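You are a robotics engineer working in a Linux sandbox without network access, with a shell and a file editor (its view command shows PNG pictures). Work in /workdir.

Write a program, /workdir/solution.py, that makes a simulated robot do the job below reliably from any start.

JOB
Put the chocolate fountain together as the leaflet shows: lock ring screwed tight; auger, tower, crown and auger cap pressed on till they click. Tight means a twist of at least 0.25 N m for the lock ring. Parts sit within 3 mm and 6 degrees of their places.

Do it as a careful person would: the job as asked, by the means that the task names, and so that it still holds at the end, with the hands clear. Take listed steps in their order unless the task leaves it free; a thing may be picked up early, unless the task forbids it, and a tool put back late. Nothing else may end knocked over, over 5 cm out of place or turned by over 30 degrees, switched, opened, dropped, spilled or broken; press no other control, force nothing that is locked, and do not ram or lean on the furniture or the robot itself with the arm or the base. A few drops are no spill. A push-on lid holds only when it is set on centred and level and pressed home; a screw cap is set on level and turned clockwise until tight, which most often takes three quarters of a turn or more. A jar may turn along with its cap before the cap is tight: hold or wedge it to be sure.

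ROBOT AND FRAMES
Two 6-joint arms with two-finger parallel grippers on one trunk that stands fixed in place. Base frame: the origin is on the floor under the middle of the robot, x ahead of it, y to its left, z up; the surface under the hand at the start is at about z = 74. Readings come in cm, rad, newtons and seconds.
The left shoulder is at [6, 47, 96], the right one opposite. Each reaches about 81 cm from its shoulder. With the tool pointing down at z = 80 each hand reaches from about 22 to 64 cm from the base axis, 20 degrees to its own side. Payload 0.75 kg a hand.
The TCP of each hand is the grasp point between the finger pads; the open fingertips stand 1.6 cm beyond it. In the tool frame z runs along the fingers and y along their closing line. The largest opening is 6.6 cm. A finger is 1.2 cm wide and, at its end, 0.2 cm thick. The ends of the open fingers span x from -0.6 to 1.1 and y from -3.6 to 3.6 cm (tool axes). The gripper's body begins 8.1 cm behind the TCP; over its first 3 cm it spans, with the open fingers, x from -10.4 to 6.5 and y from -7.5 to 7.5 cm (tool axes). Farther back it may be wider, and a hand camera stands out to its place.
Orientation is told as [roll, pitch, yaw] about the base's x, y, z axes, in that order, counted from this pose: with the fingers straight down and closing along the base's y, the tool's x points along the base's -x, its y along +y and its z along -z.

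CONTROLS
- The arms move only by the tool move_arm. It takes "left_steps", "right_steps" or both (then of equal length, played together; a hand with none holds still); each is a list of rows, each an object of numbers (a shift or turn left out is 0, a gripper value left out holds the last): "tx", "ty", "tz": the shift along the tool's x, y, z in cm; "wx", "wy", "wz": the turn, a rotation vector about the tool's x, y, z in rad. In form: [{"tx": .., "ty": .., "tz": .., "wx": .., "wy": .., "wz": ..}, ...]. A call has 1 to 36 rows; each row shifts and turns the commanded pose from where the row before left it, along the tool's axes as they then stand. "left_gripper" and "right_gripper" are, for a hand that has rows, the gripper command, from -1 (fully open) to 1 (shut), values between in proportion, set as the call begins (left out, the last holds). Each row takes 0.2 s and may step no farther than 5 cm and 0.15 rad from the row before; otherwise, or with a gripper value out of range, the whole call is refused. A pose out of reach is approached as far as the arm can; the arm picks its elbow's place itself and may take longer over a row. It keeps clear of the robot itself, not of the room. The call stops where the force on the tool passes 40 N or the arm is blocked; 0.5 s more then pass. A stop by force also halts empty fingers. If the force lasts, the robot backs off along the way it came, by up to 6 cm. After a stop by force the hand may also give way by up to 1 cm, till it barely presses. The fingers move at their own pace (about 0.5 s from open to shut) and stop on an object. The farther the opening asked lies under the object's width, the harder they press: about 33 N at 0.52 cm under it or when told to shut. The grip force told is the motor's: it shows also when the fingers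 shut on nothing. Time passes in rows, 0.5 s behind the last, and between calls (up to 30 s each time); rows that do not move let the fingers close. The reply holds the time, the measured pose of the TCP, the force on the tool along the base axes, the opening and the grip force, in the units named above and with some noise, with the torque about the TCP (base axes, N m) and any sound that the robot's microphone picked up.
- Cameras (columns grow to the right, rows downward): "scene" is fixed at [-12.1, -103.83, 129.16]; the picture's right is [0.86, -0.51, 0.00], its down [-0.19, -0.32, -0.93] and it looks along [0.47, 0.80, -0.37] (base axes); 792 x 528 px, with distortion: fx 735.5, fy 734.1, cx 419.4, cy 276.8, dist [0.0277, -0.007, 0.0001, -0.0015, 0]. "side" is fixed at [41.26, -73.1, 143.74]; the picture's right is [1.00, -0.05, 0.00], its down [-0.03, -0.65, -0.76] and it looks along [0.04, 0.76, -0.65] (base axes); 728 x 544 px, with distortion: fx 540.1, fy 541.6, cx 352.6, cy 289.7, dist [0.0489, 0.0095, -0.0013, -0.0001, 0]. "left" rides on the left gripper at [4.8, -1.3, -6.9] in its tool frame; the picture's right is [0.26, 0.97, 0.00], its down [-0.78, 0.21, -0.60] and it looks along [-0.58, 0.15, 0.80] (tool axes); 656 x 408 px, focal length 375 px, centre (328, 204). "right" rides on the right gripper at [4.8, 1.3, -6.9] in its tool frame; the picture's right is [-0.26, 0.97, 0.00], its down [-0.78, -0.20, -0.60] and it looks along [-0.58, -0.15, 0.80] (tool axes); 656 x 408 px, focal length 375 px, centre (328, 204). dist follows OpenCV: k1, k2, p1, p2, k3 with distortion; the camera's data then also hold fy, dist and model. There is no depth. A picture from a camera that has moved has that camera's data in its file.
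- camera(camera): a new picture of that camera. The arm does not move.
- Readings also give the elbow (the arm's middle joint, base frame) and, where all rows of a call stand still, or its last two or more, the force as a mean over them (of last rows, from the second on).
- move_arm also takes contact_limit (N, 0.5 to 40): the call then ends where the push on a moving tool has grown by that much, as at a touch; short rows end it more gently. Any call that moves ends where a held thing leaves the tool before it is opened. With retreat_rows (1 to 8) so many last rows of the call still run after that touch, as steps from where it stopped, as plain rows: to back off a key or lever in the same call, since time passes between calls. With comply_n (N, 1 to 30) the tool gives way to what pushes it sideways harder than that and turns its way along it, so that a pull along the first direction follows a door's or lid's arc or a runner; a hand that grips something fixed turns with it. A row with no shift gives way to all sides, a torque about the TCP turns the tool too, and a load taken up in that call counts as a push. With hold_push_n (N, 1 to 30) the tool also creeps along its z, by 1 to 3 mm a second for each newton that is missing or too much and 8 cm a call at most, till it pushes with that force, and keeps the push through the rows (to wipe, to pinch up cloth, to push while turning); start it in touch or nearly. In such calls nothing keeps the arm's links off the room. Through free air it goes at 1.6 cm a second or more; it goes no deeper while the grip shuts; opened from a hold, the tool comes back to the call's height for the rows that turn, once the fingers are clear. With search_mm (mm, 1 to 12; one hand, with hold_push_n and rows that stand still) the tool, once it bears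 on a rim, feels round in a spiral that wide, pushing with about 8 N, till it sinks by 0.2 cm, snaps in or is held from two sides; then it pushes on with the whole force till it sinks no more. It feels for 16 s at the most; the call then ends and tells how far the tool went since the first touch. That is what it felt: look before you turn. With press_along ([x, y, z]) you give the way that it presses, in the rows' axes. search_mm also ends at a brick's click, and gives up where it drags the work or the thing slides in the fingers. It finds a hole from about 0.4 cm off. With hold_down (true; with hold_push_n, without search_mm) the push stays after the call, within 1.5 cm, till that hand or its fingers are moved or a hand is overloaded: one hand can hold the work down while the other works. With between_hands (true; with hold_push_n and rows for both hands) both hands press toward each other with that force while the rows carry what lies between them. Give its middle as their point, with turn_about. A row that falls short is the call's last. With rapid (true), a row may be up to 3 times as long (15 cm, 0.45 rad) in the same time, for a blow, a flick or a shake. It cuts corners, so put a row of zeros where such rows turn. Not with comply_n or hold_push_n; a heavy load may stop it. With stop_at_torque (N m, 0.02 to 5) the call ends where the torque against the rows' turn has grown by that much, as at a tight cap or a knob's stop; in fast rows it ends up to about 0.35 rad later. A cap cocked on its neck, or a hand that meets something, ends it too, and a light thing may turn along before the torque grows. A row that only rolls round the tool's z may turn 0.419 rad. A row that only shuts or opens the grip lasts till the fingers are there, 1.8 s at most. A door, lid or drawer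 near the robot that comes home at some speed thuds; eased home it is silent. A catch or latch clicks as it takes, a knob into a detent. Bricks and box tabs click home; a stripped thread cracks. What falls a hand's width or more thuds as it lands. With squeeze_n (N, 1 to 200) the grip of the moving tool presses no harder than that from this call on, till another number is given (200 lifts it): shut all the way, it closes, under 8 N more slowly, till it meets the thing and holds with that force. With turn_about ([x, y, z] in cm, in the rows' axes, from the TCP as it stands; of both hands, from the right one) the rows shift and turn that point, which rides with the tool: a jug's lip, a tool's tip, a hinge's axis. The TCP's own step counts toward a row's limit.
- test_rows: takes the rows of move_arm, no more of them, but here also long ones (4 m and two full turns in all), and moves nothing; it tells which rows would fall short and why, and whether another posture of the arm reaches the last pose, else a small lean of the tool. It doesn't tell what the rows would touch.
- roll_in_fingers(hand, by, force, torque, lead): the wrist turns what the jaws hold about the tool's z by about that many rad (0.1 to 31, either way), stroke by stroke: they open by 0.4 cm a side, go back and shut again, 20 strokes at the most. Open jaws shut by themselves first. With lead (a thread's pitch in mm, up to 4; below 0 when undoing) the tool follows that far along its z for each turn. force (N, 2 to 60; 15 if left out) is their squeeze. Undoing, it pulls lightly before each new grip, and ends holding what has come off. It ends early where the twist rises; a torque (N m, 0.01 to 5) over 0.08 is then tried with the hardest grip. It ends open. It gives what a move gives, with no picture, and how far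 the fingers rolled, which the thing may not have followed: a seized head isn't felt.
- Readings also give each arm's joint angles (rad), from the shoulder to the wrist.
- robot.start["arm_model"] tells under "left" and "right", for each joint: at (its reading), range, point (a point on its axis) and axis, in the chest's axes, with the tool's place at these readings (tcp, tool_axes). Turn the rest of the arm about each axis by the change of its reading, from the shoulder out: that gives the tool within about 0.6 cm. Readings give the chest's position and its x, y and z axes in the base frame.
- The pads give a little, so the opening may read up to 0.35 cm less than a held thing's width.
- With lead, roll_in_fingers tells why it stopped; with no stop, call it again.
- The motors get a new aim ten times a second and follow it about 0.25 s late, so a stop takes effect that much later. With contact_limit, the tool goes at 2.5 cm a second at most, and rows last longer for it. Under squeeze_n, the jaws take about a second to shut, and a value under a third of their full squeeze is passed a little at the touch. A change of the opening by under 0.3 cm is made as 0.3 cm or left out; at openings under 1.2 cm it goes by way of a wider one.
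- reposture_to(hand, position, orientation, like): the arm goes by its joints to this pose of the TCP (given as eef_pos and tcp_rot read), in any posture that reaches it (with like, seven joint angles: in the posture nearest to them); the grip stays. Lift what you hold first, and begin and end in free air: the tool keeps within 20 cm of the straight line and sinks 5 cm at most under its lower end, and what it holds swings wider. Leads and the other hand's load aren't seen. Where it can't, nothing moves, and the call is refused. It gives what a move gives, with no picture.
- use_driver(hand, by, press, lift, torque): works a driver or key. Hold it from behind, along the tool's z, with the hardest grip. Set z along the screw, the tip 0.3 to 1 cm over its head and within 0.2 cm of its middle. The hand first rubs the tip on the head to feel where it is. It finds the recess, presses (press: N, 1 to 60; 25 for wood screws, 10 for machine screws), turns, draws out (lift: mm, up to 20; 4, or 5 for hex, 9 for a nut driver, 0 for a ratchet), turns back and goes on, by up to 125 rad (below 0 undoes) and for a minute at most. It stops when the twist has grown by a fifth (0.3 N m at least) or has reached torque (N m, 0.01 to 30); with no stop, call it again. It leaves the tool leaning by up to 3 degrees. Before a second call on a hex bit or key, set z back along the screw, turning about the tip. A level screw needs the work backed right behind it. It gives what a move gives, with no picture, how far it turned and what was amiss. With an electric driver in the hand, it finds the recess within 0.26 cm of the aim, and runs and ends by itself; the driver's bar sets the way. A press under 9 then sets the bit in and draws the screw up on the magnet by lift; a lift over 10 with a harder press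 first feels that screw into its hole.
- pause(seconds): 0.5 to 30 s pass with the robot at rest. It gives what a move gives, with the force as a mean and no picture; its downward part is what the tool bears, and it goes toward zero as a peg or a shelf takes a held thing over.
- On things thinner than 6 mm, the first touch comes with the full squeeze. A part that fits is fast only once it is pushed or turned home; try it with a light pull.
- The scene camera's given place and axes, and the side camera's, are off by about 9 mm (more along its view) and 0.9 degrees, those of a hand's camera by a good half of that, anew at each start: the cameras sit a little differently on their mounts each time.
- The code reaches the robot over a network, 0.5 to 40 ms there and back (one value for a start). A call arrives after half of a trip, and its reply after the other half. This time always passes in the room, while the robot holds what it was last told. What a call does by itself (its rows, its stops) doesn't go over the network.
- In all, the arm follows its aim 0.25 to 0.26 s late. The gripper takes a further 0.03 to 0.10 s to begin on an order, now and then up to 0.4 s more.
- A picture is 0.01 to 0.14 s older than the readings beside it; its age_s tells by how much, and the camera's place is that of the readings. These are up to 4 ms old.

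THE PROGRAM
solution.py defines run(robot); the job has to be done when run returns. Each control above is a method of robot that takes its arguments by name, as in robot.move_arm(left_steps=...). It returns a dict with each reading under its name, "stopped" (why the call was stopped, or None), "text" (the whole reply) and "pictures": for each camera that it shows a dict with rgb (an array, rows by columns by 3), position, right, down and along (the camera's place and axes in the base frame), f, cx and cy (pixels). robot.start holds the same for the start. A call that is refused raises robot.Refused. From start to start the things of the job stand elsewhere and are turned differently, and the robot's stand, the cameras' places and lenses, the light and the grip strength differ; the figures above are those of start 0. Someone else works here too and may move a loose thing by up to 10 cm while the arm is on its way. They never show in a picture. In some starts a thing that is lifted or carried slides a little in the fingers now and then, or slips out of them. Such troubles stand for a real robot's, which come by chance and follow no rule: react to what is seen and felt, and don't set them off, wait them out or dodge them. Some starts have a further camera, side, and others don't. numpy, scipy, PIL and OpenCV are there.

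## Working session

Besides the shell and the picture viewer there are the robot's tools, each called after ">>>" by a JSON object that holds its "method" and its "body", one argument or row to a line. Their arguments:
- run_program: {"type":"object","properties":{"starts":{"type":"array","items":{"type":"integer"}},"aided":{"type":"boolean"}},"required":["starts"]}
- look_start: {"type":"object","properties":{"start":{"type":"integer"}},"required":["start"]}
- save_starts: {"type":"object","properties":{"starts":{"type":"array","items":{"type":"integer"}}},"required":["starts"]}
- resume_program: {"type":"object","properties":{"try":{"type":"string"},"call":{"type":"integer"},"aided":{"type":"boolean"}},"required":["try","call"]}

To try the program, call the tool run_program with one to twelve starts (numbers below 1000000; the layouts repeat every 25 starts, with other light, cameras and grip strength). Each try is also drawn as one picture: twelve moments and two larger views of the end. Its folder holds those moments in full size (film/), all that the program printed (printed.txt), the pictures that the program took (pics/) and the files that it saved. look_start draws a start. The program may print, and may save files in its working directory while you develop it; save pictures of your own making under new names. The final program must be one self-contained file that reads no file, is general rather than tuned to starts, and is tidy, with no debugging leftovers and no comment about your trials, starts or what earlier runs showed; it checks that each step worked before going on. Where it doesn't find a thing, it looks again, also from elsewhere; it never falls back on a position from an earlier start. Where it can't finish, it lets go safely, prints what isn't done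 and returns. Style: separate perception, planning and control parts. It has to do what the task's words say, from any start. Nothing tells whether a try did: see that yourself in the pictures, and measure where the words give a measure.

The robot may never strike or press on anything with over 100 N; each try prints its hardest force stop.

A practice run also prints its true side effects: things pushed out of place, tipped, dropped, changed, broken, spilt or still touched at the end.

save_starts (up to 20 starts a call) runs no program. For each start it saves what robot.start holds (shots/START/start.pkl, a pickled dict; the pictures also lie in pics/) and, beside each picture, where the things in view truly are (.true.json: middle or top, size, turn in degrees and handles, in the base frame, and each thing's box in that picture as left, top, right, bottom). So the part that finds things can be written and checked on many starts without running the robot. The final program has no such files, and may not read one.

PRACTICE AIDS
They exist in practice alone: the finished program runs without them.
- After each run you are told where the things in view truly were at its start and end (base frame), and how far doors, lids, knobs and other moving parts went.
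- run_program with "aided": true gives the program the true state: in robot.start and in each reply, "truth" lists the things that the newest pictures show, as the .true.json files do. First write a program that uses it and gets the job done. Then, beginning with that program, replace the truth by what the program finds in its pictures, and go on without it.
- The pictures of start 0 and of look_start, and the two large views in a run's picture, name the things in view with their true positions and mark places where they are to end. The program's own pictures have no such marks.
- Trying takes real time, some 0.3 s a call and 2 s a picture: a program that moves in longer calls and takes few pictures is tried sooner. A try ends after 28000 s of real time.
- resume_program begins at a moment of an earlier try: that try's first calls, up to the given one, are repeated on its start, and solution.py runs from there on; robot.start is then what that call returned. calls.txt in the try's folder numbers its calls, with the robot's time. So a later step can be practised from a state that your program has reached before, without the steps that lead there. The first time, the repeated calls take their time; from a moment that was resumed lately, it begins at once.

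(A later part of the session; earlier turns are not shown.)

```bash
cd /workdir; cat src/1_base.py src/4_control.py
```

```text
"""Puts the chocolate fountain together with two arms.

Perception  fits the parts' outlines to the hand cameras' pictures. One Kalman filter holds
            the parts' poses and the errors of both arms, which it learns along the way.
Planning    picks grasps, viewpoints and paths that are in reach and clear of everything.
Control     moves the soft arms joint by joint against their friction, and presses.
Job         goes through the leaflet's steps and checks each before it begins the next.

Lengths are in cm, angles in rad, and poses are 4 x 4 matrices in the base frame.
"""
import heapq
import itertools
from dataclasses import dataclass

import cv2
import numpy as np
from scipy.ndimage import distance_transform_edt, grey_closing, grey_opening
from scipy.spatial import cKDTree
from scipy.spatial.transform import Rotation

TABLE = 74.0
HANDS = ("left", "right")
SIDE = {"left": 1.0, "right": -1.0}
OTHER = {"left": "right", "right": "left"}
X, Y, Z = np.eye(3)
DOWNWARD = np.diag([-1.0, 1.0, -1.0])
DEG = np.pi / 180


class Setback(Exception):
    """A step went wrong in a way that a fresh attempt may mend."""


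# ======================================================================================
# Geometry
# ======================================================================================

def norm(v):
    return float(np.linalg.norm(v))


def unit(v):
    return np.asarray(v, float) / np.linalg.norm(v, axis=-1, keepdims=True)


def skew(v):
    return np.array([[0, -v[2], v[1]], [v[2], 0, -v[0]], [-v[1], v[0], 0]])


def rotation(vector):
    return cv2.Rodrigues(np.asarray(vector, float))[0]


def rotation_vector(matrix):
    return Rotation.from_matrix(matrix).as_rotvec()


def rotation_onto(a, b):
    """The smallest rotation that takes direction a to direction b."""
    axis = skew(a) @ b
    if norm(axis) < 1e-9:
        return np.eye(3) if a @ b > 0 else rotation(np.pi * unit(skew(a) @ [0.6, 0.8, 0.1]))
    return rotation(unit(axis) * np.arctan2(norm(axis), a @ b))


def frame(position=(0, 0, 0), axes=np.eye(3)):
    pose = np.eye(4)
    pose[:3, :3], pose[:3, 3] = axes, position
    return pose


def inverse(pose):
    return frame(-pose[:3, 3] @ pose[:3, :3], pose[:3, :3].T)


def apply(pose, points):
    return np.asarray(points) @ pose[:3, :3].T + pose[:3, 3]


def shifted(pose, shift):
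    return frame(pose[:3, 3] + shift, pose[:3, :3])


def nudged(pose, change):
    """The pose shifted by change[:3] and turned about its own origin by change[3:]."""
    return frame(pose[:3, 3] + change[:3], rotation(change[3:]) @ pose[:3, :3])


def difference(pose, other):
    """The change that takes other to pose."""
    return np.r_[pose[:3, 3] - other[:3, 3], rotation_vector(pose[:3, :3] @ other[:3, :3].T)]


def upright_on(goal, pose):
    """The goal, turned about its own z axis so as to be nearest to a pose."""
    return frame(goal[:3, 3], rotation_onto(pose[:3, 2], goal[:3, 2]) @ pose[:3, :3])


def leaning(azimuth, tilt):
    """Tool axes that lean from straight down toward an azimuth, the hand camera underneath."""
    return rotation(azimuth * Z) @ rotation(-tilt * Y) @ DOWNWARD


def circles(outline, count):
    """Points on the circles that (radius, height) pairs sweep about the z axis."""
    angle = np.arange(count) * 2 * np.pi / count
    return np.array([(r * np.cos(a), r * np.sin(a), z) for r, z in outline for a in angle])


# ======================================================================================
# The parts
# ======================================================================================

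class Shape:
    """A turned part. Its outline runs clockwise as (radius, height, shows as a crease)."""

    CELL = 0.1
    PHASES = (0.0,)

    def __init__(self, colour, outline, bulk=0.0):
        outline = np.array(outline, float)
        self.colour, self.bulk = colour, bulk
        self.corners, self.creases = outline[:, :2], outline[:, 2] > 0
        self.sides = np.roll(self.corners, -1, 0) - self.corners
        self.normals = unit(self.sides[:, ::-1] * [-1, 1])
        self.radius, self.height = self.corners.max(0)
        self.middle = Z * self.height / 2
        self.size = np.hypot(self.radius, self.height / 2)
        skin = np.array([corner + side * u for corner, side in zip(self.corners, self.sides)
                         for u in np.arange(0, 1, 1.5 / max(norm(side), 1.5))])
        self.surface = circles(skin + [bulk, 0], int(6 + 2 * self.radius))
        areas = np.cumsum(np.linalg.norm(self.sides, axis=1) * (self.corners[:, 0] + self.sides[:, 0] / 2))
        side, u = np.divmod(np.interp(np.arange(0.5, 80) / 80, np.r_[0, areas / areas[-1]], range(len(areas) + 1)), 1)
        side, angle = side.astype(int), np.arange(80) * 2.4
        r, z = (self.corners[side] + u[:, None] * self.sides[side] - 0.12 * self.normals[side]).T
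        self.inside = np.c_[r * np.cos(angle), r * np.sin(angle), z]
        self.hull = circles(cv2.convexHull(self.corners.astype(np.float32))[:, 0] + [bulk, 0], 16)
        solid = np.ones((450, 220), np.uint8)
        cv2.fillPoly(solid, [np.round((self.corners + [0, 12]) / self.CELL).astype(np.int32)], 0)
        self.distances = distance_transform_edt(solid) * self.CELL - bulk

    def distance(self, points):
        """Distance from points in the part's frame to the part."""
        column = np.minimum(np.hypot(points[:, 0], points[:, 1]) / self.CELL + 0.5, 219)
        row = np.clip((points[:, 2] + 12) / self.CELL + 0.5, 0, 449)
        return self.distances[row.astype(int), column.astype(int)]

    def contour(self, eye, spacing):
        """Points and tangents of the silhouettes and creases that face an eye."""
        reach, azimuth = np.hypot(eye[0], eye[1]) + 1e-9, np.arctan2(eye[1], eye[0])
        rows = []
        for i, (r, z) in enumerate(self.corners):
            before, after = self.normals[i - 1], self.normals[i]
            if r > 0:
                angle = np.linspace(0, 2 * np.pi, max(20, int(2 * np.pi * r / spacing)), endpoint=False)
                first, second = (n[0] * (reach * np.cos(angle) - r) + n[1] * (eye[2] - z) > 0
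                                 for n in (before, after))
                convex = before[0] * after[1] < before[1] * after[0]
                keep = ((first != second) & convex) | (first & second & self.creases[i])
                rows += [(r, z, a, 0, 0, 1) for a in angle[keep]]
            grazing = (after[0] * r - after[1] * (eye[2] - z)) / (max(after[0], 1e-9) * reach)
            if after[0] > 0.05 and abs(grazing) < 1:
                count = int(norm(self.sides[i]) / spacing)
                rows += [(*(self.corners[i] + self.sides[i] * (k + 0.5) / count),
                          sign * np.arccos(grazing), after[1], -after[0], 0)
                         for k in range(count) for sign in (1, -1)]
        r, z, angle, outward, upward, around = np.array(rows).reshape(-1, 6).T
        cos, sin = np.cos(angle + azimuth), np.sin(angle + azimuth)
        return (np.c_[r * cos, r * sin, z],
                np.c_[outward * cos - around * sin, outward * sin + around * cos, upward])

    def hides(self, points, eye, skip):
        """Whether the part lies between each point and the eye, all in its frame."""
        length = np.linalg.norm(eye - points, axis=1, keepdims=True)
        ray = (eye - points) / length
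        nr, nz = self.normals.T
        level = (self.normals * self.corners).sum(1)
        start, rate = level - nz * points[:, 2:], -nz * ray[:, 2:]
        a = nr ** 2 * (ray[:, :2] ** 2).sum(1)[:, None] - rate ** 2
        b = nr ** 2 * (ray[:, :2] * points[:, :2]).sum(1)[:, None] - start * rate
        c = nr ** 2 * (points[:, :2] ** 2).sum(1)[:, None] - start ** 2
        root = np.sqrt(np.maximum(b * b - a * c, 0))
        hidden = np.zeros(len(points), bool)
        for sign in (1, -1):
            t = (sign * root - b) / np.where(abs(a) < 1e-12, 1e-12, a)
            r = np.hypot(points[:, :1] + t * ray[:, :1], points[:, 1:2] + t * ray[:, 1:2])
            z = points[:, 2:] + t * ray[:, 2:]
            along = ((r - self.corners[:, 0]) * self.sides[:, 0]
                     + (z - self.corners[:, 1]) * self.sides[:, 1]) / (self.sides ** 2).sum(1)
            hidden |= ((t > skip) & (t < length) & (along >= 0) & (along <= 1)
                       & (abs(nr * r + nz * z - level) < 1e-4)).any(1)
        return hidden


class Auger(Shape):
    """A shaft with a right-handed flight. How it is turned about its axis is tried out at each sight."""

    PHASES = np.arange(6) * np.pi / 3
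    SHAFT, RIM, PITCH, THICKNESS, SPAN = 0.42, 0.93, 1.718, 0.1, (1.85, 13.85)

    def contour(self, eye, spacing):
        points, tangents = super().contour(eye, spacing)
        slope = self.PITCH / (2 * np.pi)
        angle = np.arange(*np.divide(self.SPAN, slope), 1.5 * spacing / self.RIM)
        outward = np.c_[np.cos(angle), np.sin(angle), 0 * angle]
        rim, onward = self.RIM * outward + slope * angle[:, None] * Z, np.cross(Z, outward) * self.RIM + slope * Z
        upper = (((eye - rim) * outward).sum(1) > 0) != (((eye - rim) * np.cross(outward, onward)).sum(1) > 0)
        rim[:, 2] += self.THICKNESS * (upper - 0.5)
        aside = abs(rim @ unit(np.cross(Z, eye) + 1e-9)) > self.SHAFT + 0.05
        return np.vstack([points, rim[aside]]), np.vstack([tangents, unit(onward[aside])])

    def hides(self, points, eye, skip):
        path = points[:, None] + unit(eye - points)[:, None] * np.arange(0.25, 3.5, 0.2)[:, None]
        turns = np.floor(path[..., 2] / self.PITCH - np.unwrap(np.arctan2(path[..., 1], path[..., 0])) / (2 * np.pi))
        within = ((np.hypot(path[..., 0], path[..., 1]) < self.RIM)
                  & (path[..., 2] > self.SPAN[0]) & (path[..., 2] < self.SPAN[1]))
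        crossing = (turns[:, 1:] != turns[:, :-1]) & within[:, 1:] & within[:, :-1]
        return super().hides(points, eye, skip) | crossing.any(1)


def tier(bore, collar, height, dome):
    return Shape("steel", [(bore, dome[0][1] - 0.25, 1), (bore, height, 1), (collar, height, 1),
                           (collar, dome[0][1], 1), *[(r, z, 0) for r, z in dome[1:]],
                           (dome[0][0], 0, 1), (dome[0][0] - 0.3, 0, 0)])


SHAPES = {
    "base": Shape("maroon", [(0, 8.7, 0), (0.5, 8.7, 0), (0.5, 9.89, 1), (0.62, 10, 0), (0.97, 10, 1),
                             (1.07, 9.88, 1), (1.07, 8.72, 1), (1.42, 8.72, 0), (1.48, 8.59, 0),
                             (1.48, 6.17, 1), (5.38, 6.17, 1), (5.38, 5.85, 0), (6.45, 5.53, 0),
                             (6.84, 5.07, 0), (6.98, 4.17, 0), (7.4, 0.52, 0), (7.25, 0, 0), (0, 0, 0)]),
    "basin": Shape("steel", [(1.57, 0, 1), (1.57, 0.41, 1), (5.5, 0.41, 1), (8.53, 2.6, 1),
                             (8.53, 4, 1), (8.8, 4, 1), (8.8, 2.39, 1), (5.52, 0, 1)]),
    "large tier": tier(2.14, 2.51, 3.5, [(6.81, 2.37), (3.3, 2.24), (4.2, 2.0), (5.3, 1.6), (6.2, 0.92)]),
    "medium tier": tier(1.82, 2.19, 3.1, [(5.36, 1.97), (2.8, 1.88), (3.4, 1.7), (4.2, 1.34), (4.92, 0.75)]),
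    "small tier": tier(1.5, 1.86, 2.7, [(4.02, 1.6), (2.25, 1.53), (2.7, 1.37), (3.25, 1.06), (3.72, 0.6)]),
    "tower": Shape("steel", [(1.13, 0, 1), (1.13, 13.5, 1), (1.45, 13.46, 1), (1.45, 10.83, 1),
                             (1.76, 10.82, 1), (1.76, 7.54, 1), (2.08, 7.53, 1), (2.08, 4.06, 1),
                             (2.42, 4.05, 1), (2.42, 0, 1)]),
    "crown": Shape("gold", [(1.52, 0, 1), (1.52, 0.96, 0), (1.14, 0.96, 1), (1.14, 1.32, 1), (2.44, 1.82, 1),
                            (2.44, 2.6, 1), (2.68, 2.6, 1), (2.68, 1.7, 1), (1.8, 1.15, 1), (1.8, 0, 1)]),
    "lock ring": Shape("black", [(1.53, 0, 1), (1.53, 1.4, 1), (2.46, 1.4, 1), (2.46, 0, 1)]),
    "sealing ring": Shape("red", [(1.6, 0, 1), (1.6, 0.8, 1), (2.27, 0.8, 1), (2.27, 0, 1)]),
    "auger cap": Shape("black", [(0, 1.8, 0), (0.99, 1.8, 0), (1.15, 1.69, 0), (1.21, 1.55, 0),
                                 (1.21, 0, 1), (0, 0, 0)]),
    "block": Shape("gold", [(0, 1.8, 0), (3, 1.8, 0), (3, 0, 0), (0, 0, 0)], bulk=1.2),
    "auger": Auger("steel", [(0, 16.6, 0), (0.28, 16.6, 0), (0.38, 16.5, 0), (0.38, 14.3, 0), (0.42, 14, 0),
                             (0.42, 1.8, 0), (0.45, 1.4, 0), (0.45, 0.06, 0), (0.39, 0, 0), (0, 0, 0)], bulk=0.55),
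}


# ======================================================================================
# The robot's build
# ======================================================================================

FOCAL, CENTRE, PICTURE = 375.1, np.array([327.5, 203.5]), (408, 656)
OPENING = 6.6
FINGERTIP = 1.6
FINGER_EDGES = np.array([[(-1.94, 0.485, -3.27), (-0.16, -0.012, 1.59)],
                         [(-0.16, -0.01, 1.59), (0.8, -0.015, 1.59)],
                         [(0.805, 0.206, 1.59), (1.583, 1.887, -2.27)]])
FINGER = np.array([[(-0.16, 0, 1.6), (0.8, 0, 1.6), (0.8, 0.2, 1.6), (-0.16, 0.2, 1.6)],
                   [(-2.6, 0.6, -5), (3.2, 0.6, -5), (2.9, 3.0, -5), (-2.0, 3.0, -5)]])


def slab(x, y, z):
    return np.array([[(x[0], y[0], level), (x[1], y[0], level), (x[1], y[1], level), (x[0], y[1], level)]
                     for level in z], float)


GRIPPER = [slab((-2.6, 3.0), (-6.3, 6.3), (-5, -8)), slab((-2.8, 2.8), (-7.5, 7.5), (-8, -11.3)),
           slab((4.0, 6.5), (-2.6, 2.6), (-6.2, -9.5)), slab((-11, -6), (-2.6, 2.6), (-9.5, -13.6)),
           slab((-6, 3.2), (-3, 3), (-11.3, -14.5)), slab((-3, 3), (-3.2, 3.2), (-14.5, -22))]


def fingers(width):
    return [FINGER * [1, side, 1] + side * Y * width / 2 for side in (1, -1)]


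def shell(solid, spacing):
    """Points that cover a solid given as two facing quadrilaterals."""
    def steps(a, b):
        return np.linspace(0, 1, int(norm(a - b) / spacing) + 2)
    points = []
    for u in steps(solid[0, 0], solid[1, 0]):
        a, b, c, d = solid[0] + u * (solid[1] - solid[0])
        points += [a + v * (b - a) + w * (d - a + v * (a - b + c - d))
                   for v in steps(a, b) for w in steps(a, d) if {u, v, w} & {0, 1}]
    return np.array(points)


GRIPPER_POINTS = np.vstack([shell(solid, 2.6) for solid in GRIPPER])
FINGER_POINTS = shell(FINGER, 1.3)


def nominal_mount(hand):
    """The hand camera's pose in the tool's frame, as drawn."""
    along = unit([-0.577, 0.1528 * SIDE[hand], 0.8023])
    right = unit([0.256 * SIDE[hand], 0.9667, 0])
    return frame([4.8, -1.3 * SIDE[hand], -6.9], np.array([right, np.cross(along, right), along]).T)


class Chain:
    """Kinematics of one arm."""

    UPPER_ARM, FOREARM, HAND = np.array([5.955, 0, 30.0]), 30.0, 19.97
    LOW = np.array([-3.054, -1.815, 0.22, -3.054, -1.83, -3.054])
    HIGH = np.array([3.054, 1.22, 3.1, 3.054, 2.19, 3.054])
    FLANGE = rotation(np.pi / 2 * Y)

    def __init__(self, hand, start):
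        self.side = SIDE[hand]
        self.shoulder = np.add(start["chest position"], start["arm_model"][hand]["point"][1])

    def forward(self, q):
        """The tool's pose, and each joint's place and axis."""
        waist = rotation(-self.side * q[0] * Z)
        elbow = self.shoulder + waist @ rotation(q[1] * Y) @ self.UPPER_ARM
        forearm = waist @ rotation((q[1] + q[2] - np.pi / 2) * Y) @ rotation(-self.side * q[3] * X)
        wrist = elbow + forearm[:, 0] * self.FOREARM
        hand = forearm @ rotation(q[4] * Y) @ rotation(-self.side * q[5] * X)
        places = np.array([self.shoulder, self.shoulder, elbow, elbow, wrist, wrist])
        axes = np.array([-self.side * Z, waist[:, 1], waist[:, 1], -self.side * forearm[:, 0],
                         forearm[:, 1], -self.side * hand[:, 0]])
        return frame(wrist + hand[:, 0] * self.HAND, hand @ self.FLANGE), places, axes

    def jacobian(self, q, point=None):
        pose, places, axes = self.forward(q)
        point = pose[:3, 3] if point is None else point
        return np.vstack([np.cross(axes, point - places).T, axes.T])

    def solutions(self, pose):
        """The joint angles that give a pose, for either way of bending the wrist."""
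        wrist = pose[:3, 3] - pose[:3, 2] * self.HAND - self.shoulder
        upper, offset = norm(self.UPPER_ARM), np.arctan2(self.UPPER_ARM[0], self.UPPER_ARM[2])
        cos = (wrist @ wrist - upper ** 2 - self.FOREARM ** 2) / (2 * upper * self.FOREARM)
        if abs(cos) > 1:
            return []
        azimuth, bend = np.arctan2(wrist[1], wrist[0]), np.arccos(cos)
        lift = (np.pi / 2 - np.arctan2(wrist[2], norm(wrist[:2])) - offset
                - np.arctan2(self.FOREARM * np.sin(bend), upper + self.FOREARM * cos))
        forearm = rotation(azimuth * Z) @ rotation((lift + bend + offset - np.pi / 2) * Y)
        m = forearm.T @ pose[:3, :3] @ self.FLANGE.T
        return [np.array([-self.side * azimuth, lift, bend + offset,
                          -self.side * np.arctan2(s * m[1, 0], -s * m[2, 0]),
                          s * np.arccos(np.clip(m[0, 0], -1, 1)),
                          -self.side * np.arctan2(s * m[0, 1], s * m[0, 2])]) for s in (1, -1)]

    def refined(self, q, pose):
        """Rounded joint readings, made to agree with the finer reading of the tool's pose."""
        scale = np.array([1, 1, 1, 20, 20, 20])
        for _ in range(2):
            jacobian = self.jacobian(q) * scale[:, None]
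            error = difference(pose, self.forward(q)[0]) * scale
            q = q + np.linalg.solve(jacobian.T @ jacobian + np.eye(6), jacobian.T @ error)
        return q

    def azimuth(self, point):
        return np.arctan2(point[1] - self.shoulder[1], point[0] - self.shoulder[0])


# ======================================================================================
# Control
# ======================================================================================

class Rig:
    """The robot with its latest readings."""

    def __init__(self, robot):
        self.robot = robot
        self.chains = {hand: Chain(hand, robot.start) for hand in HANDS}
        self.scene = Scene(self.chains)
        self.model, self.clicks = self.scene.model, 0
        self.note(robot.start)
        self.arms = {hand: Arm(self, hand) for hand in HANDS}

    def listen(self, reply):
        self.clicks += any(sound in reply.get("text", "").partition("heard")[2] for sound in ("click", "snap"))
        return reply

    def note(self, reply):
        self.reply = self.listen(reply)
        self.poses = {hand: frame(reply[hand + "_eef_pos"],
                                  Rotation.from_euler("xyz", reply[hand + "_tcp_rot"]).as_matrix() @ DOWNWARD)
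                      for hand in HANDS}
        self.joints = {hand: self.chains[hand].refined(np.delete(reply[hand + "_joint angles"], 2), self.poses[hand])
                       for hand in HANDS}
        self.widths = {hand: reply[hand + "_width"] for hand in HANDS}
        self.model.moved_to(self.joints)

    def view(self, hand):
        picture = self.listen(self.robot.camera(camera=hand))["pictures"][hand]
        return View(hand, Image(picture["rgb"]), self.joints, self.widths)


class Arm:
    """One soft arm. A joint moves only once its aim leads it by enough to overcome its friction."""

    STIFFNESS = np.array([70.0, 230.0, 220.0, 10.0, 100.0, 8.0])
    FRICTION = np.array([0.23, 0.15, 0.26, 0.17, 0.13, 0.38]) * DEG
    DROOP = np.array([(0, 0, 0), (0.89, 0.58, 0.27), (0, 0.58, 0.2), (0, 0, 0.5), (0, 0, 0.6), (0, 0, 0)]) * DEG / 30
    HARDEST = 33.0
    SCATTER = np.array([0.04, 0.08, 0.08, 0.04, 0.04, 0.05]) * DEG

    def __init__(self, rig, hand):
        self.rig, self.hand, self.chain, self.model = rig, hand, rig.chains[hand], rig.model
        self.aim, self.trim, self.dropped = rig.poses[hand], np.zeros(6), False

    @property
    def q(self):
        return self.rig.joints[self.hand]

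    @property
    def width(self):
        return self.rig.widths[self.hand]

    @property
    def pose(self):
        return self.model.arm(self.hand, self.q)[0]

    def holds(self, width):
        """Whether the fingers press on something of a width."""
        return not self.dropped and self.width > width - 0.55 and self.rig.reply[self.hand + "_finger_force"] > 0.5

    @property
    def twist(self):
        """The torque against a clockwise turn about the vertical, as the wrist's roll feels it."""
        along = self.pose[:3, 2]
        return along @ self.rig.reply[self.hand + "_wrist_torque"] / along[2]

    def aim_for(self, q, heading=0.0, lead=0.0):
        """The aim that brings the joints to q from one side, against their sag and friction, with some lead."""
        pose, places, axes = self.chain.forward(q)
        links = np.diff([places[0], places[2], places[4], pose[:3, 3]], axis=0)
        sag = (self.DROOP * (axes @ np.cross(links, Z).T)).sum(1)
        friction = self.FRICTION + 0.5 * abs(sag)
        return q + sag + self.trim + lead + friction * (np.tanh(2 * lead / friction) if heading is None else heading)

    def learn(self, miss, heading):
        """Trims the sag, which grows with a load, by how far the joints have missed their goal in free air."""
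        self.trim = np.clip(0.95 * self.trim + 0.15 * miss * abs(heading) * [0, 1, 1, 0, 0, 0], -0.3 * DEG, 0.3 * DEG)

    def went_through(self, reply):
        """Takes a reply in, and tells whether the arm has followed its aim to the end."""
        self.rig.note(reply)
        self.dropped |= "left the tool" in reply["text"]
        if reply["stopped"] or "as far as the arm can" in reply["text"]:
            self.aim = self.rig.poses[self.hand]
            return False
        return True

    def send(self, aims, rest=0, **options):
        """Moves the aim through joint angles. Tells whether the arm went through with it."""
        rows = []
        for pose in (self.chain.forward(aim)[0] for aim in aims):
            change = difference(pose, self.aim)
            count = int(max(norm(change[:3]) / 4.5, norm(change[3:]) / 0.14)) + 1
            for _ in range(count):
                row = np.r_[change[:3] @ self.aim[:3, :3], change[3:] @ self.aim[:3, :3]] / count
                rows.append(dict(zip(("tx", "ty", "tz", "wx", "wy", "wz"), row.tolist())))
                self.aim = nudged(self.aim, change / count)
        rows += [{}] * rest
        return all(self.went_through(self.rig.robot.move_arm(**{self.hand + "_steps": rows[first:first + 36]}, **options))
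                   for first in range(0, len(rows), 36))

    def grip(self, opening):
        """Sets the fingers to an opening; at 0 they shut on what is there."""
        if opening and abs(opening - self.width) < 0.1:
            return
        order = float(np.clip(1 - 2 * opening / OPENING, -1, 1))
        self.send([], rest=1, **{self.hand + "_gripper": order})
        self.dropped = False

    def swing(self, q):
        """Goes by the joints through free air, in halves where the robot finds no way for the whole."""
        aim = np.clip(self.aim_for(q, np.clip((q - self.q) / DEG, -1, 1)), Chain.LOW + 0.01, Chain.HIGH - 0.01)
        pose = self.chain.forward(aim)[0]
        angles = Rotation.from_matrix(pose[:3, :3] @ DOWNWARD).as_euler("xyz")
        try:
            reply = self.rig.robot.reposture_to(hand=self.hand, position=pose[:3, 3].tolist(),
                                                orientation=angles.tolist(), like=np.insert(aim, 2, 0).tolist())
        except self.rig.robot.Refused:
            return abs(q - self.q).max() > 15 * DEG and self.swing((self.q + q) / 2) and self.swing(q)
        self.aim = pose
        return self.went_through(reply)

    def follow(self, path, free=True, lead=0.0, **options):
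        """Moves through joint angles, leading each joint that has to move by its friction."""
        headings = np.diff([self.q, *path], axis=0)
        headings = np.sign(headings) * (abs(headings) > 1e-6)
        done = self.send([self.aim_for(q, heading, lead) for q, heading in zip(path, headings)], **options)
        if done and free and path:
            self.learn(path[-1] - self.q, headings[-1])
        return done

    def slide(self, rider, goal, pace=1.2, **options):
        """Takes a frame that rides on the tool straight to a goal."""
        path = self.model.line(self.hand, self.q, rider, goal, pace)
        if path is None:
            raise Setback("a straight move leaves the arm's reach")
        still = abs(path[-1] - self.q) < 0.04 * DEG
        if not self.follow([np.where(still, self.q, q) for q in path], **options):
            raise Setback(f"the {self.hand} arm was stopped")

    def sweep(self, rider, goal):
        """Works a part that bears on a rim through the middle of its goal, and round about it."""
        toward = unit((goal[:3, 3] - (self.pose @ rider)[:3, 3]) * [1, 1, 0] + 1e-6)
        shifts = ([reach * toward for reach in np.arange(-0.1, 0.4, 0.08)]
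                  + [rotation(angle * Z) @ toward * (0.4 - 0.025 * angle) for angle in np.arange(0.6, 13, 0.6)])
        path = [self.model.reach(self.hand, self.q, rider, shifted(goal, shift)) for shift in shifts]
        if not self.follow([q for q in path if q is not None], free=False):
            raise Setback(f"the {self.hand} arm was stopped")

    def settle(self, rider, goal, across, along, turn=0.6 * DEG, tries=5):
        """Brings the rider onto the goal's z axis within tolerances, moving as few joints as will do."""
        tolerance = np.array([across, across, along, turn, turn])
        for attempt in range(tries):
            error, slopes = self.model.miss(self.hand, self.q, rider, upright_on(goal, self.pose @ rider))
            error, slopes = error[:5] / tolerance, slopes[:5] / tolerance[:, None]
            if max(norm(error[:2]), abs(error[2]), norm(error[3:])) < 1 + 0.15 * attempt:
                return True
            scatter = np.linalg.norm(slopes, axis=0) * self.SCATTER
            choices = []
            for used in list(itertools.product((0, 1), repeat=6))[1:]:
                levers = slopes * used
                moves = np.linalg.solve(levers.T @ levers + 100 * np.eye(6), levers.T @ error)
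                choices.append((norm(levers @ moves - error) ** 2 + (scatter ** 2 + 0.05) @ used
                                + 100 * moves @ moves, moves))
            if not self.follow([self.q + min(choices, key=lambda choice: choice[0])[1]]):
                raise Setback(f"the {self.hand} arm was stopped")
        return False

    def lead(self, force, point):
        """How far the joints' aims have to lead for a force (N, base axes) at a point of the tool."""
        return force @ self.model.levers(self.hand, point) / 100 / self.STIFFNESS

    def push(self, force, point, rows=4, toward=None):
        """Bears on what the tool touches, and may draw the tool toward a nearby pose as well."""
        q = self.model.reach(self.hand, self.q, None, toward) if toward is not None else None
        lead = self.lead(force, point) + (0.0 if q is None else q - self.q)
        return self.blend(self.aim_for(self.q, None, lead), rows)

    def press(self, point):
        """Bears down on a point of the tool, harder at each yield, and keeps the tool from wandering off sideways."""
        start, offset, level = self.pose, np.zeros(6), np.array([1, 1, 0, 1, 1, 1])
        for force in (6, 11, 16, 20, 24, 27, 30, 33, 36):
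            drift = difference(start, self.pose) * level
            offset += 0.6 * drift
            if (self.rig.reply[self.hand + "_contact_force"][2] > self.HARDEST
                    or not self.push(-Z * force, point, toward=nudged(self.pose, drift + offset))):
                return
            yield

    def wrench(self, rider, goal):
        """Twists what the fingers hold clockwise while bearing down, so that the base stays. Gives the most twist."""
        start, most = self.q, 0.0
        self.push(-10 * Z, rider[:3, 3])
        for angle in range(2, 13, 2):
            q = self.model.reach(self.hand, start, rider, spun(goal, -angle * DEG))
            lead = self.lead(-(9 + angle) * Z, rider[:3, 3])
            if q is None or most > 0.6 or not self.send([self.aim_for(q, None, lead)]):
                break
            most = max(most, self.twist)
        self.blend(self.aim_for(self.q) + (self.chain.refined(self.q, self.aim) - self.q) * [0, 0, 0, 0, 0, 0.5], 3)
        return most

    def relax(self):
        """Takes the aim back to where the arm is, so that it bears on nothing."""
        return self.blend(self.aim_for(self.q), 3)

    def blend(self, aim, rows):
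        last = self.chain.refined(self.q, self.aim)
        return self.send([last + (aim - last) * (k + 1) / rows for k in range(rows)])
```

```bash
cd /workdir; sed -n 1,400p src/2_perception.py
```

```text
# ======================================================================================
# Perception
# ======================================================================================

def pixels(points):
    """Where points in the camera's frame lie in its picture."""
    return points[..., :2] / np.maximum(points[..., 2:], 0.2) * FOCAL + CENTRE


def pixel_jacobian(points, pivot):
    """How those pixels move when the points are shifted, or turned about a pivot."""
    x, y, z = points.T
    shift = FOCAL * np.stack([np.c_[1 / z, 0 * z, -x / z ** 2], np.c_[0 * z, 1 / z, -y / z ** 2]], 1)
    return np.concatenate([shift, np.cross((points - pivot)[:, None], shift)], 2)


def lookup(image, uv):
    """The image's values at pixels; zero outside of it."""
    u, v = np.round(uv[..., 0]).astype(int), np.round(uv[..., 1]).astype(int)
    inside = (u >= 0) & (v >= 0) & (u < PICTURE[1]) & (v < PICTURE[0])
    return image[np.where(inside, v, 0), np.where(inside, u, 0)] * inside


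def blur(image, sigma):
    return cv2.GaussianBlur(image, (0, 0), sigma)


class Image:
    """A picture's edges and colours."""

    BINS = 8

    def __init__(self, rgb):
        level = np.log(rgb.astype(np.float32) + 25)
        red, green, blue = np.moveaxis(level, 2, 0)
        self.features = np.dstack([blur(level.mean(2), 0.8), 2 * blur(green - red, 1.1),
                                   2 * blur(green - blue, 1.1)])
        gx, gy = (cv2.Sobel(blur(self.features, 0.8), -1, *order) / 8 for order in ((1, 0), (0, 1)))
        xx, xy, yy = (gx * gx).sum(2), (gx * gy).sum(2), (gy * gy).sum(2)
        angles = np.arange(self.BINS, dtype=np.float32) * np.float32(np.pi / self.BINS)
        across = np.sqrt([abs(np.cos(a) ** 2 * xx + np.sin(2 * a) * xy + np.sin(a) ** 2 * yy) for a in angles])
        strength = np.maximum(across - np.roll(across, self.BINS // 2, 0), 0)
        self.edges = np.float16(strength / (strength + 0.025))
        self.colours = self._colours(rgb)

    def _colours(self, rgb):
        light, over_red, over_blue = np.moveaxis(self.features, 2, 0) / np.array([1, 2, 2])[:, None, None]
        greenness, warmth = over_red + over_blue, over_blue - over_red
        green = (greenness > 0.17) & (abs(warmth) < 0.22) & (light > 4.4)
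        if green.sum() < 2000:
            green = light > 4.4
        usual, cast, bright = (np.median(v[green]) if green.any() else 0 for v in (greenness, warmth, light))
        floor = np.where(rgb[..., 1] > 250, 0.07, np.clip(usual - 0.1, 0.11, 0.2))
        table = (greenness > floor) & (abs(warmth - cast) < 0.1) & (light > bright - 0.95)
        table = cv2.morphologyEx(table.astype(np.uint8), cv2.MORPH_OPEN, np.ones((3, 3), np.uint8)) > 0
        warm = warmth - cast > 0.17
        return {"table": table, "steel": ~table & ~warm & (light > bright - 0.9),
                "black": ~warm & (light < bright - 0.45), "red": warm & (over_red < -0.35),
                "maroon": warm & (over_red < -0.05) & (over_blue < 0.25), "gold": warm & (over_blue > 0.17)}

    def edge_score(self, uv, normals):
        """How well sets of points (last but one axis) lie on edges across their normals."""
        bins = np.round(np.arctan2(normals[:, 1], normals[:, 0]) * self.BINS / np.pi).astype(int) % self.BINS
        u = np.clip(uv[..., 0] + 0.5, 0, PICTURE[1] - 1).astype(int)
        v = np.clip(uv[..., 1] + 0.5, 0, PICTURE[0] - 1).astype(int)
        return self.edges[bins, v, u].mean(-1, dtype=np.float32)

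    def nearest_edges(self, uv, normals, width):
        """Offsets along the normals to the likeliest edges, and those edges' strengths."""
        offsets = np.arange(-np.ceil(1.7 * width) - 2, np.ceil(1.7 * width) + 3)
        profile = 0
        for along in (-1.5, 0, 1.5):
            at = np.float32((uv + along * normals[:, ::-1] * [-1, 1])[:, None] + offsets[:, None] * normals[:, None])
            profile += cv2.remap(self.features, at[..., 0], at[..., 1], cv2.INTER_LINEAR,
                                 borderMode=cv2.BORDER_REPLICATE) / 3
        slope = np.linalg.norm(profile[:, 2:] - profile[:, :-2], axis=2)
        before, peak, after, offsets = slope[:, :-2], slope[:, 1:-1], slope[:, 2:], offsets[2:-2]
        score = (np.minimum(peak, 0.15 + 0.1 * peak) * (peak >= before) * (peak >= after)
                 * np.exp(-0.5 * (offsets / width) ** 2))
        best = np.arange(len(uv)), score.argmax(1)
        fine = 0.5 * (before - after)[best] / ((before - 2 * peak + after)[best] - 1e-9)
        return offsets[best[1]] + np.clip(fine, -0.6, 0.6), peak[best] * (score[best] > 0)


@dataclass
class Fit:
    """A model laid on a picture: its pose in the camera's frame and how well that is known."""
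    pose: np.ndarray
    information: np.ndarray
    pull: np.ndarray
    quality: float
    count: int


def fit_edges(trace, start, spread):
    """Moves a model from a start pose, within its spread, onto the edges of pictures.

    trace(pose) gives, for each picture, the model's edge points and tangents in the camera's frame.
    """
    def sample(pose):
        found = []
        for image, points, tangents in trace(pose):
            jacobian = pixel_jacobian(points, pose[:3, 3])
            along = np.einsum("nij,nj->ni", jacobian[..., :3], tangents) + 1e-9
            normals = unit(along[:, ::-1] * [1, -1])
            found.append((image, pixels(points), normals, jacobian, np.einsum("ni,nij->nj", normals, jacobian),
                          np.maximum(1, 0.035 * FOCAL / points[:, 2])))
        return found if sum(len(item[1]) for item in found) >= 16 else None

    def search(found):
        slopes = np.vstack([item[4] for item in found]) @ root
        _, sizes, directions = np.linalg.svd(slopes / np.sqrt(len(slopes)), full_matrices=False)
        step = max(1.8, (np.prod(np.maximum(6 * sizes[:3], 2)) / 12000) ** (1 / 3))
        grid = np.array(list(itertools.product(*(np.arange(-(3 * s // step), 3 * s // step + 1) * step / s
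                                                 for s in sizes[:3] + 1e-9))))
        changes = np.float32(grid @ directions[:3] @ root.T)
        score = -0.004 * (grid ** 2).sum(1)
        for image, uv, normals, jacobian, _, _ in found:
            few = slice(None, None, len(uv) // 90 + 1)
            moves = (changes @ np.float32(jacobian[few]).reshape(-1, 6).T).reshape(len(grid), -1, 2)
            score += image.edge_score(np.float32(uv[few]) + moves, normals[few]) * len(uv) / len(slopes)
        return changes[score.argmax()].astype(float)

    root = np.linalg.cholesky(spread + 1e-12 * np.eye(6))
    stiffness, change = np.linalg.inv(root @ root.T), np.zeros(6)
    for width in (None, 3, 2, 1.5, 1.2):
        pose = nudged(start, change)
        found = sample(pose)
        if found is None:
            return None
        if width is None:
            change = search(found)
            continue
        slopes, slack = (np.concatenate([item[k] for item in found]) for k in (4, 5))
        offsets, strengths = np.hstack([image.nearest_edges(uv, normals, width * np.sqrt(np.median(slack)))
                                        for image, uv, normals, *_ in found])
        trust = np.minimum(strengths / 0.1, 1) * (strengths > 0.03) * min(2, 160 / len(slopes))
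        step = np.zeros(6)
        for _ in range(4):
            weights = trust / (1 + ((slopes @ step - offsets) / (0.4 * width * slack)) ** 2)
            information, pull = slopes.T @ (slopes * weights[:, None]), slopes.T @ (weights * offsets)
            step = np.linalg.solve(information + stiffness, pull - stiffness @ change)
        change = change + step
    matched = (abs(slopes @ step - offsets) < slack) & (strengths > 0.04)
    return Fit(nudged(start, change), information, pull - information @ step, matched.mean(), len(slopes))


def fit_part(shape, trace, start, spread):
    """Like fit_edges, for a part whose turn about its own axis is unknown and of no interest."""
    if len(shape.PHASES) == 1:
        return fit_edges(trace, start, spread)
    spin = np.r_[0, 0, 0, start[:3, 2]]
    fits = [fit_edges(trace, start @ frame(axes=rotation(phase * Z)), spread + 0.3 ** 2 * np.outer(spin, spin))
            for phase in shape.PHASES]
    fit = max(filter(None, fits), key=lambda fit: fit.quality, default=None)
    if fit:
        spin = np.r_[0, 0, 0, fit.pose[:3, 2]]
        forget = np.eye(6) - np.outer(fit.information @ spin, spin) / (spin @ fit.information @ spin + 1e-6)
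        fit.information, fit.pull = forget @ fit.information, forget @ fit.pull
    return fit


def measure_mount(hand, shots):
    """The hand camera's pose in the tool's frame, from the fingers in (image, opening) pairs."""
    def trace(tool):
        for image, width in shots:
            points, tangents = [], []
            for side, (a, b) in itertools.product((1, -1), FINGER_EDGES):
                a, b = (end * [1, side, 1] + side * Y * width / 2 for end in (a, b))
                along = np.linspace(0.12, 0.88, 8) if norm(b - a) < 2 else np.linspace(0.04, 0.96, 22)
                points.append(a + along[:, None] * (b - a))
                tangents.append(np.tile(unit(b - a), (len(along), 1)))
            points, tangents = apply(tool, np.vstack(points)), np.vstack(tangents) @ tool[:3, :3].T
            inside = (abs(pixels(points) - CENTRE) < CENTRE - 4).all(1)
            yield image, points[inside], tangents[inside]

    nominal = inverse(nominal_mount(hand))
    lever = np.block([[np.eye(3), -skew(nominal[:3, 3])], [np.zeros((3, 3)), np.eye(3)]])
    spread = lever @ np.diag([0.4, 0.4, 0.7, 0.007, 0.007, 0.007]) ** 2 @ lever.T
    starts = [shifted(nominal, [0, 0, depth]) for depth in (0, -1, 1, -2, 2)]
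    best = max(filter(None, (fit_edges(trace, start, spread) for start in starts)), key=lambda fit: fit.quality)
    return inverse(best.pose)


class Model:
    """Kalman filter over the errors of both arms and the poses of the parts.

    An arm's errors are its joints' offsets, its foot's shift and tilt, an offset of the tool and
    some play that changes as it moves. A part rides on the table (None), on a hand or on the base.
    """

    ARM = np.r_[[0.03] * 6, [0.35] * 3, [0.005] * 2, [0.1] * 3, [0.003] * 3, [0.04] * 3, [0.0015] * 3]

    def __init__(self, chains):
        self.chains = chains
        self.mounts = {hand: nominal_mount(hand) for hand in HANDS}
        self.slots = {hand: np.arange(23) + 23 * i for i, hand in enumerate(HANDS)}
        self.slots.update({name: np.arange(6) + 46 + 6 * i for i, name in enumerate(SHAPES)})
        self.state = np.zeros(46 + 6 * len(SHAPES))
        self.covariance = np.zeros((len(self.state),) * 2)
        self.parents, self.anchors, self.joints = {}, {}, {}
        for hand in HANDS:
            self.reset(hand, np.diag(self.ARM ** 2))

    def reset(self, name, covariance):
        slot = self.slots[name]
        self.covariance[slot], self.covariance[:, slot] = 0, 0
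        self.loosen(name, covariance)

    def loosen(self, name, covariance):
        self.covariance[np.ix_(self.slots[name], self.slots[name])] += covariance

    def moved_to(self, joints):
        """Takes note of new joint readings; what was known of the play fades with the way gone."""
        for hand, q in joints.items():
            kept = np.exp(-norm(q - self.joints.get(hand, q)) / 0.3)
            play = self.slots[hand][17:]
            self.state[play] *= kept
            self.covariance[play] *= kept
            self.covariance[:, play] *= kept
            self.loosen(hand, np.diag((1 - kept ** 2) * (self.ARM * np.r_[[0.01] * 17, [1] * 6]) ** 2))
        self.joints = dict(joints)

    def _errors(self, hand):
        e, shoulder = self.state[self.slots[hand]], self.chains[hand].shoulder
        foot = nudged(frame(shoulder), np.r_[e[6:11], 0]) @ frame(-shoulder)
        return e[:6], foot, nudged(frame(), e[11:17] + e[17:])

    def arm(self, hand, q):
        """The tool's true pose and the joints' places at joint readings q."""
        offsets, foot, tool = self._errors(hand)
        pose, places, _ = self.chains[hand].forward(q + offsets)
        return foot @ pose @ tool, apply(foot, places)

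    def tool(self, hand):
        return self.arm(hand, self.joints[hand])[0]

    def camera(self, hand):
        return self.tool(hand) @ self.mounts[hand]

    def postures(self, hand, pose):
        """The joint readings within the limits at which the tool truly has a pose."""
        offsets, foot, tool = self._errors(hand)
        found = [q - offsets for q in self.chains[hand].solutions(inverse(foot) @ pose @ inverse(tool))]
        return [q for q in found if (q > Chain.LOW + 0.03).all() and (q < Chain.HIGH - 0.03).all()]

    def miss(self, hand, q, rider, goal):
        """How far a frame that rides on the tool is from a goal, and how the joints move it, in the goal's axes."""
        pose, back = self.arm(hand, q)[0] @ rider, np.kron(np.eye(2), goal[:3, :3].T)
        slopes = self.chains[hand].jacobian(q + self.state[self.slots[hand][:6]], pose[:3, 3])
        return back @ difference(goal, pose), back @ slopes

    def levers(self, hand, point):
        """How the joints now move a point of the tool."""
        offsets, _, tool = self._errors(hand)
        chain, q = self.chains[hand], self.joints[hand] + offsets
        return chain.jacobian(q, apply(chain.forward(q)[0] @ tool, point))[:3]

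    def reach(self, hand, q, rider, goal, roll=None):
        """Joint readings near q that put the rider, or else the tool itself, on the goal; None if there are none.

        With the wrist nearly straight, small turns would swing the forearm's roll wildly. So the tool's axes
        give way a little, and a part, being round, gives way about its own axis.
        """
        weights = 1 / np.array([0.01] * 3 + ([0.04] * 3 if rider is None else [0.001, 0.001, 0.06]))
        roll, firmness = (q[3], 6) if roll is None else (roll, 2)
        for attempt in range(14):
            error, slopes = self.miss(hand, q, frame() if rider is None else rider, goal)
            if attempt > 5:
                roll, firmness = q[3], 100
            step = np.linalg.lstsq(np.vstack([slopes * weights[:, None], firmness * np.eye(6)[3]]),
                                   np.r_[error * weights, firmness * (roll - q[3])], rcond=None)[0]
            q = q + step * min(1.0, 0.4 / (norm(step) + 1e-9))
            if norm(step) < 0.004:
                within = (q > Chain.LOW + 0.03).all() and (q < Chain.HIGH - 0.03).all()
                return q if within and norm(error[:3]) < 0.4 and norm(error[3:5]) < 0.1 else None
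        return None

    def line(self, hand, q, rider, goal, pace):
        """Joint readings that take the rider, or else the tool, straight to the goal in steps of a pace, or None."""
        def pose(q):
            return self.arm(hand, q)[0] @ (frame() if rider is None else rider)

        start, path = pose(q), [q]
        change = difference(goal, start)
        count = int(max(norm(change[:3]), 20 * norm(change[3:])) / pace) + 1
        for k in range(1, count + 1):
            waypoint = upright_on(nudged(start, change * k / count), nudged(pose(path[-1]), change / count))
            path.append(self.reach(hand, path[-1], rider, waypoint))
            if path[-1] is None:
                return None
        return path[1:]

    def _frame_of(self, parent):
        return frame() if parent is None else self.tool(parent) if parent in HANDS else self.pose(parent)

    def local(self, name):
        return nudged(self.anchors[name], self.state[self.slots[name]])

    def pose(self, name):
        return self._frame_of(self.parents[name]) @ self.local(name)

    def place(self, name, parent, pose, covariance):
        self.parents[name], self.anchors[name] = parent, inverse(self._frame_of(parent)) @ pose
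        self.state[self.slots[name]] = 0
        self.reset(name, covariance)

    def held(self, hand):
        return next((name for name, parent in self.parents.items() if parent == hand), None)

    def _twists(self, name):
        """How a hand or a part moves with the state, as twists about the base frame's origin."""
        def about(origin, axes):
            return np.block([[axes, skew(origin) @ axes], [np.zeros((3, 3)), axes]])

        twists = np.zeros((6, len(self.state)))
        if name in HANDS:
            chain, tool = self.chains[name], self.tool(name)
            q = self.joints[name] + self.state[self.slots[name][:6]]
            at_tool = about(tool[:3, 3], tool[:3, :3])
            twists[:, self.slots[name]] = np.hstack([chain.jacobian(q, np.zeros(3)),
                                                     about(chain.shoulder, np.eye(3))[:, :5], at_tool, at_tool])
        elif name is not None:
            twists += self._twists(self.parents[name])
            twists[:, self.slots[name]] = about(self.pose(name)[:3, 3], self._frame_of(self.parents[name])[:3, :3])
        return twists

    def sight(self, hand, name):
        """A part's pose in a hand camera's frame, and its derivative by the state."""
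        camera, pose = self.camera(hand), self.pose(name)
        back = camera[:3, :3].T
        convert = np.block([[back, -back @ skew(pose[:3, 3])], [np.zeros((3, 3)), back]])
        return inverse(camera) @ pose, convert @ (self._twists(name) - self._twists(hand))

    def absorb(self, hand, name, fit, loose, disturbance):
        """Takes a fit in. If it shows a disturbance, first widens the spread of the loose part that has moved."""
        ray, depth = unit(fit.pose[:3, 3]), norm(fit.pose[:3, 3])
        floor = np.diag([0.008] * 3 + [0.002] * 3) ** 2
        floor[:3, :3] += np.outer(ray, ray) * (0.002 * depth) ** 2
        soften = np.linalg.inv(np.eye(6) + fit.information @ floor)
        information, pull = soften @ fit.information, soften @ fit.pull

        def linearise():
            pose, slopes = self.sight(hand, name)
            return np.r_[pose[:3, 3] - fit.pose[:3, 3], skew(fit.pose[:3, 2]) @ pose[:3, 2]], slopes

        def surprise(spread):
            blend, force = np.eye(6) + information @ spread, pull - information @ error
            return np.linalg.slogdet(blend)[1] - force @ spread @ np.linalg.solve(blend, force)

        error, slopes = linearise()
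        spread, own = slopes @ self.covariance @ slopes.T, slopes[:, self.slots[loose]]
        disturbed = surprise(spread) > surprise(spread + own @ disturbance @ own.T) + 8
        if disturbed:
            self.loosen(loose, disturbance)
        before = self.state.copy()
        for _ in range(3):
            error, slopes = linearise()
            gain = self.covariance @ slopes.T
            gain = gain @ np.linalg.inv(np.eye(6) + information @ slopes @ gain)
            self.state = before + gain @ (pull - information @ (error - slopes @ (self.state - before)))
        self.covariance -= gain @ information @ slopes @ self.covariance
        self.covariance = (self.covariance + self.covariance.T) / 2
        return disturbed


class Terrain:
    """Upper bounds on the height of whatever else stands about, carved out by sights of bare table."""

    CORNER, CELLS, LEVELS = np.array([-10.0, -80.0, TABLE]), (105, 160), 50
    DECK_EDGE, DECK_HEIGHT, NEAR_EDGE = 21.5, 9.5, 28

    def __init__(self):
        self.cells = np.moveaxis(np.indices(self.CELLS), 0, 2) + self.CORNER[:2]
        self.heights = np.full(self.CELLS, float(self.LEVELS))
        x, y = np.moveaxis(self.cells, 2, 0)
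        self.heights[(x < self.NEAR_EDGE) & (abs(y) < 61)] = 0
        self.deck = (x < self.DECK_EDGE) * self.DECK_HEIGHT
        self.field = None

    def carve(self, camera, bare):
        bare = cv2.erode(bare.astype(np.uint8), np.ones((3, 3), np.uint8)) > 0
        for level in (0, 1, 2, 3, 4, 5, 6, 8, 10, 13, 16, 20, 24):
            higher = self.heights > level
            points = apply(inverse(camera), np.c_[self.cells[higher], np.full(higher.sum(), TABLE + level)])
            free = lookup(bare, pixels(points)) & (points[:, 2] > 1)
            self.heights[higher] = np.where(free, level, self.heights[higher])
        self.field = None

    def clear_around(self, points, reach=3, height=0):
        """Takes it that nothing within a reach of some points stands higher than a height."""
        near = cKDTree(points[:, :2]).query(self.cells, distance_upper_bound=reach)[0] < reach
        self.heights[near], self.field = np.minimum(self.heights[near], height), None

    def distance(self, points):
        if self.field is None:
            heights = self.heights.copy()
            for i in range(1, len(heights)):  # the leaflet leans away from the robot
                heights[i] = np.minimum(heights[i], heights[i - 1] + 2.5)
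```

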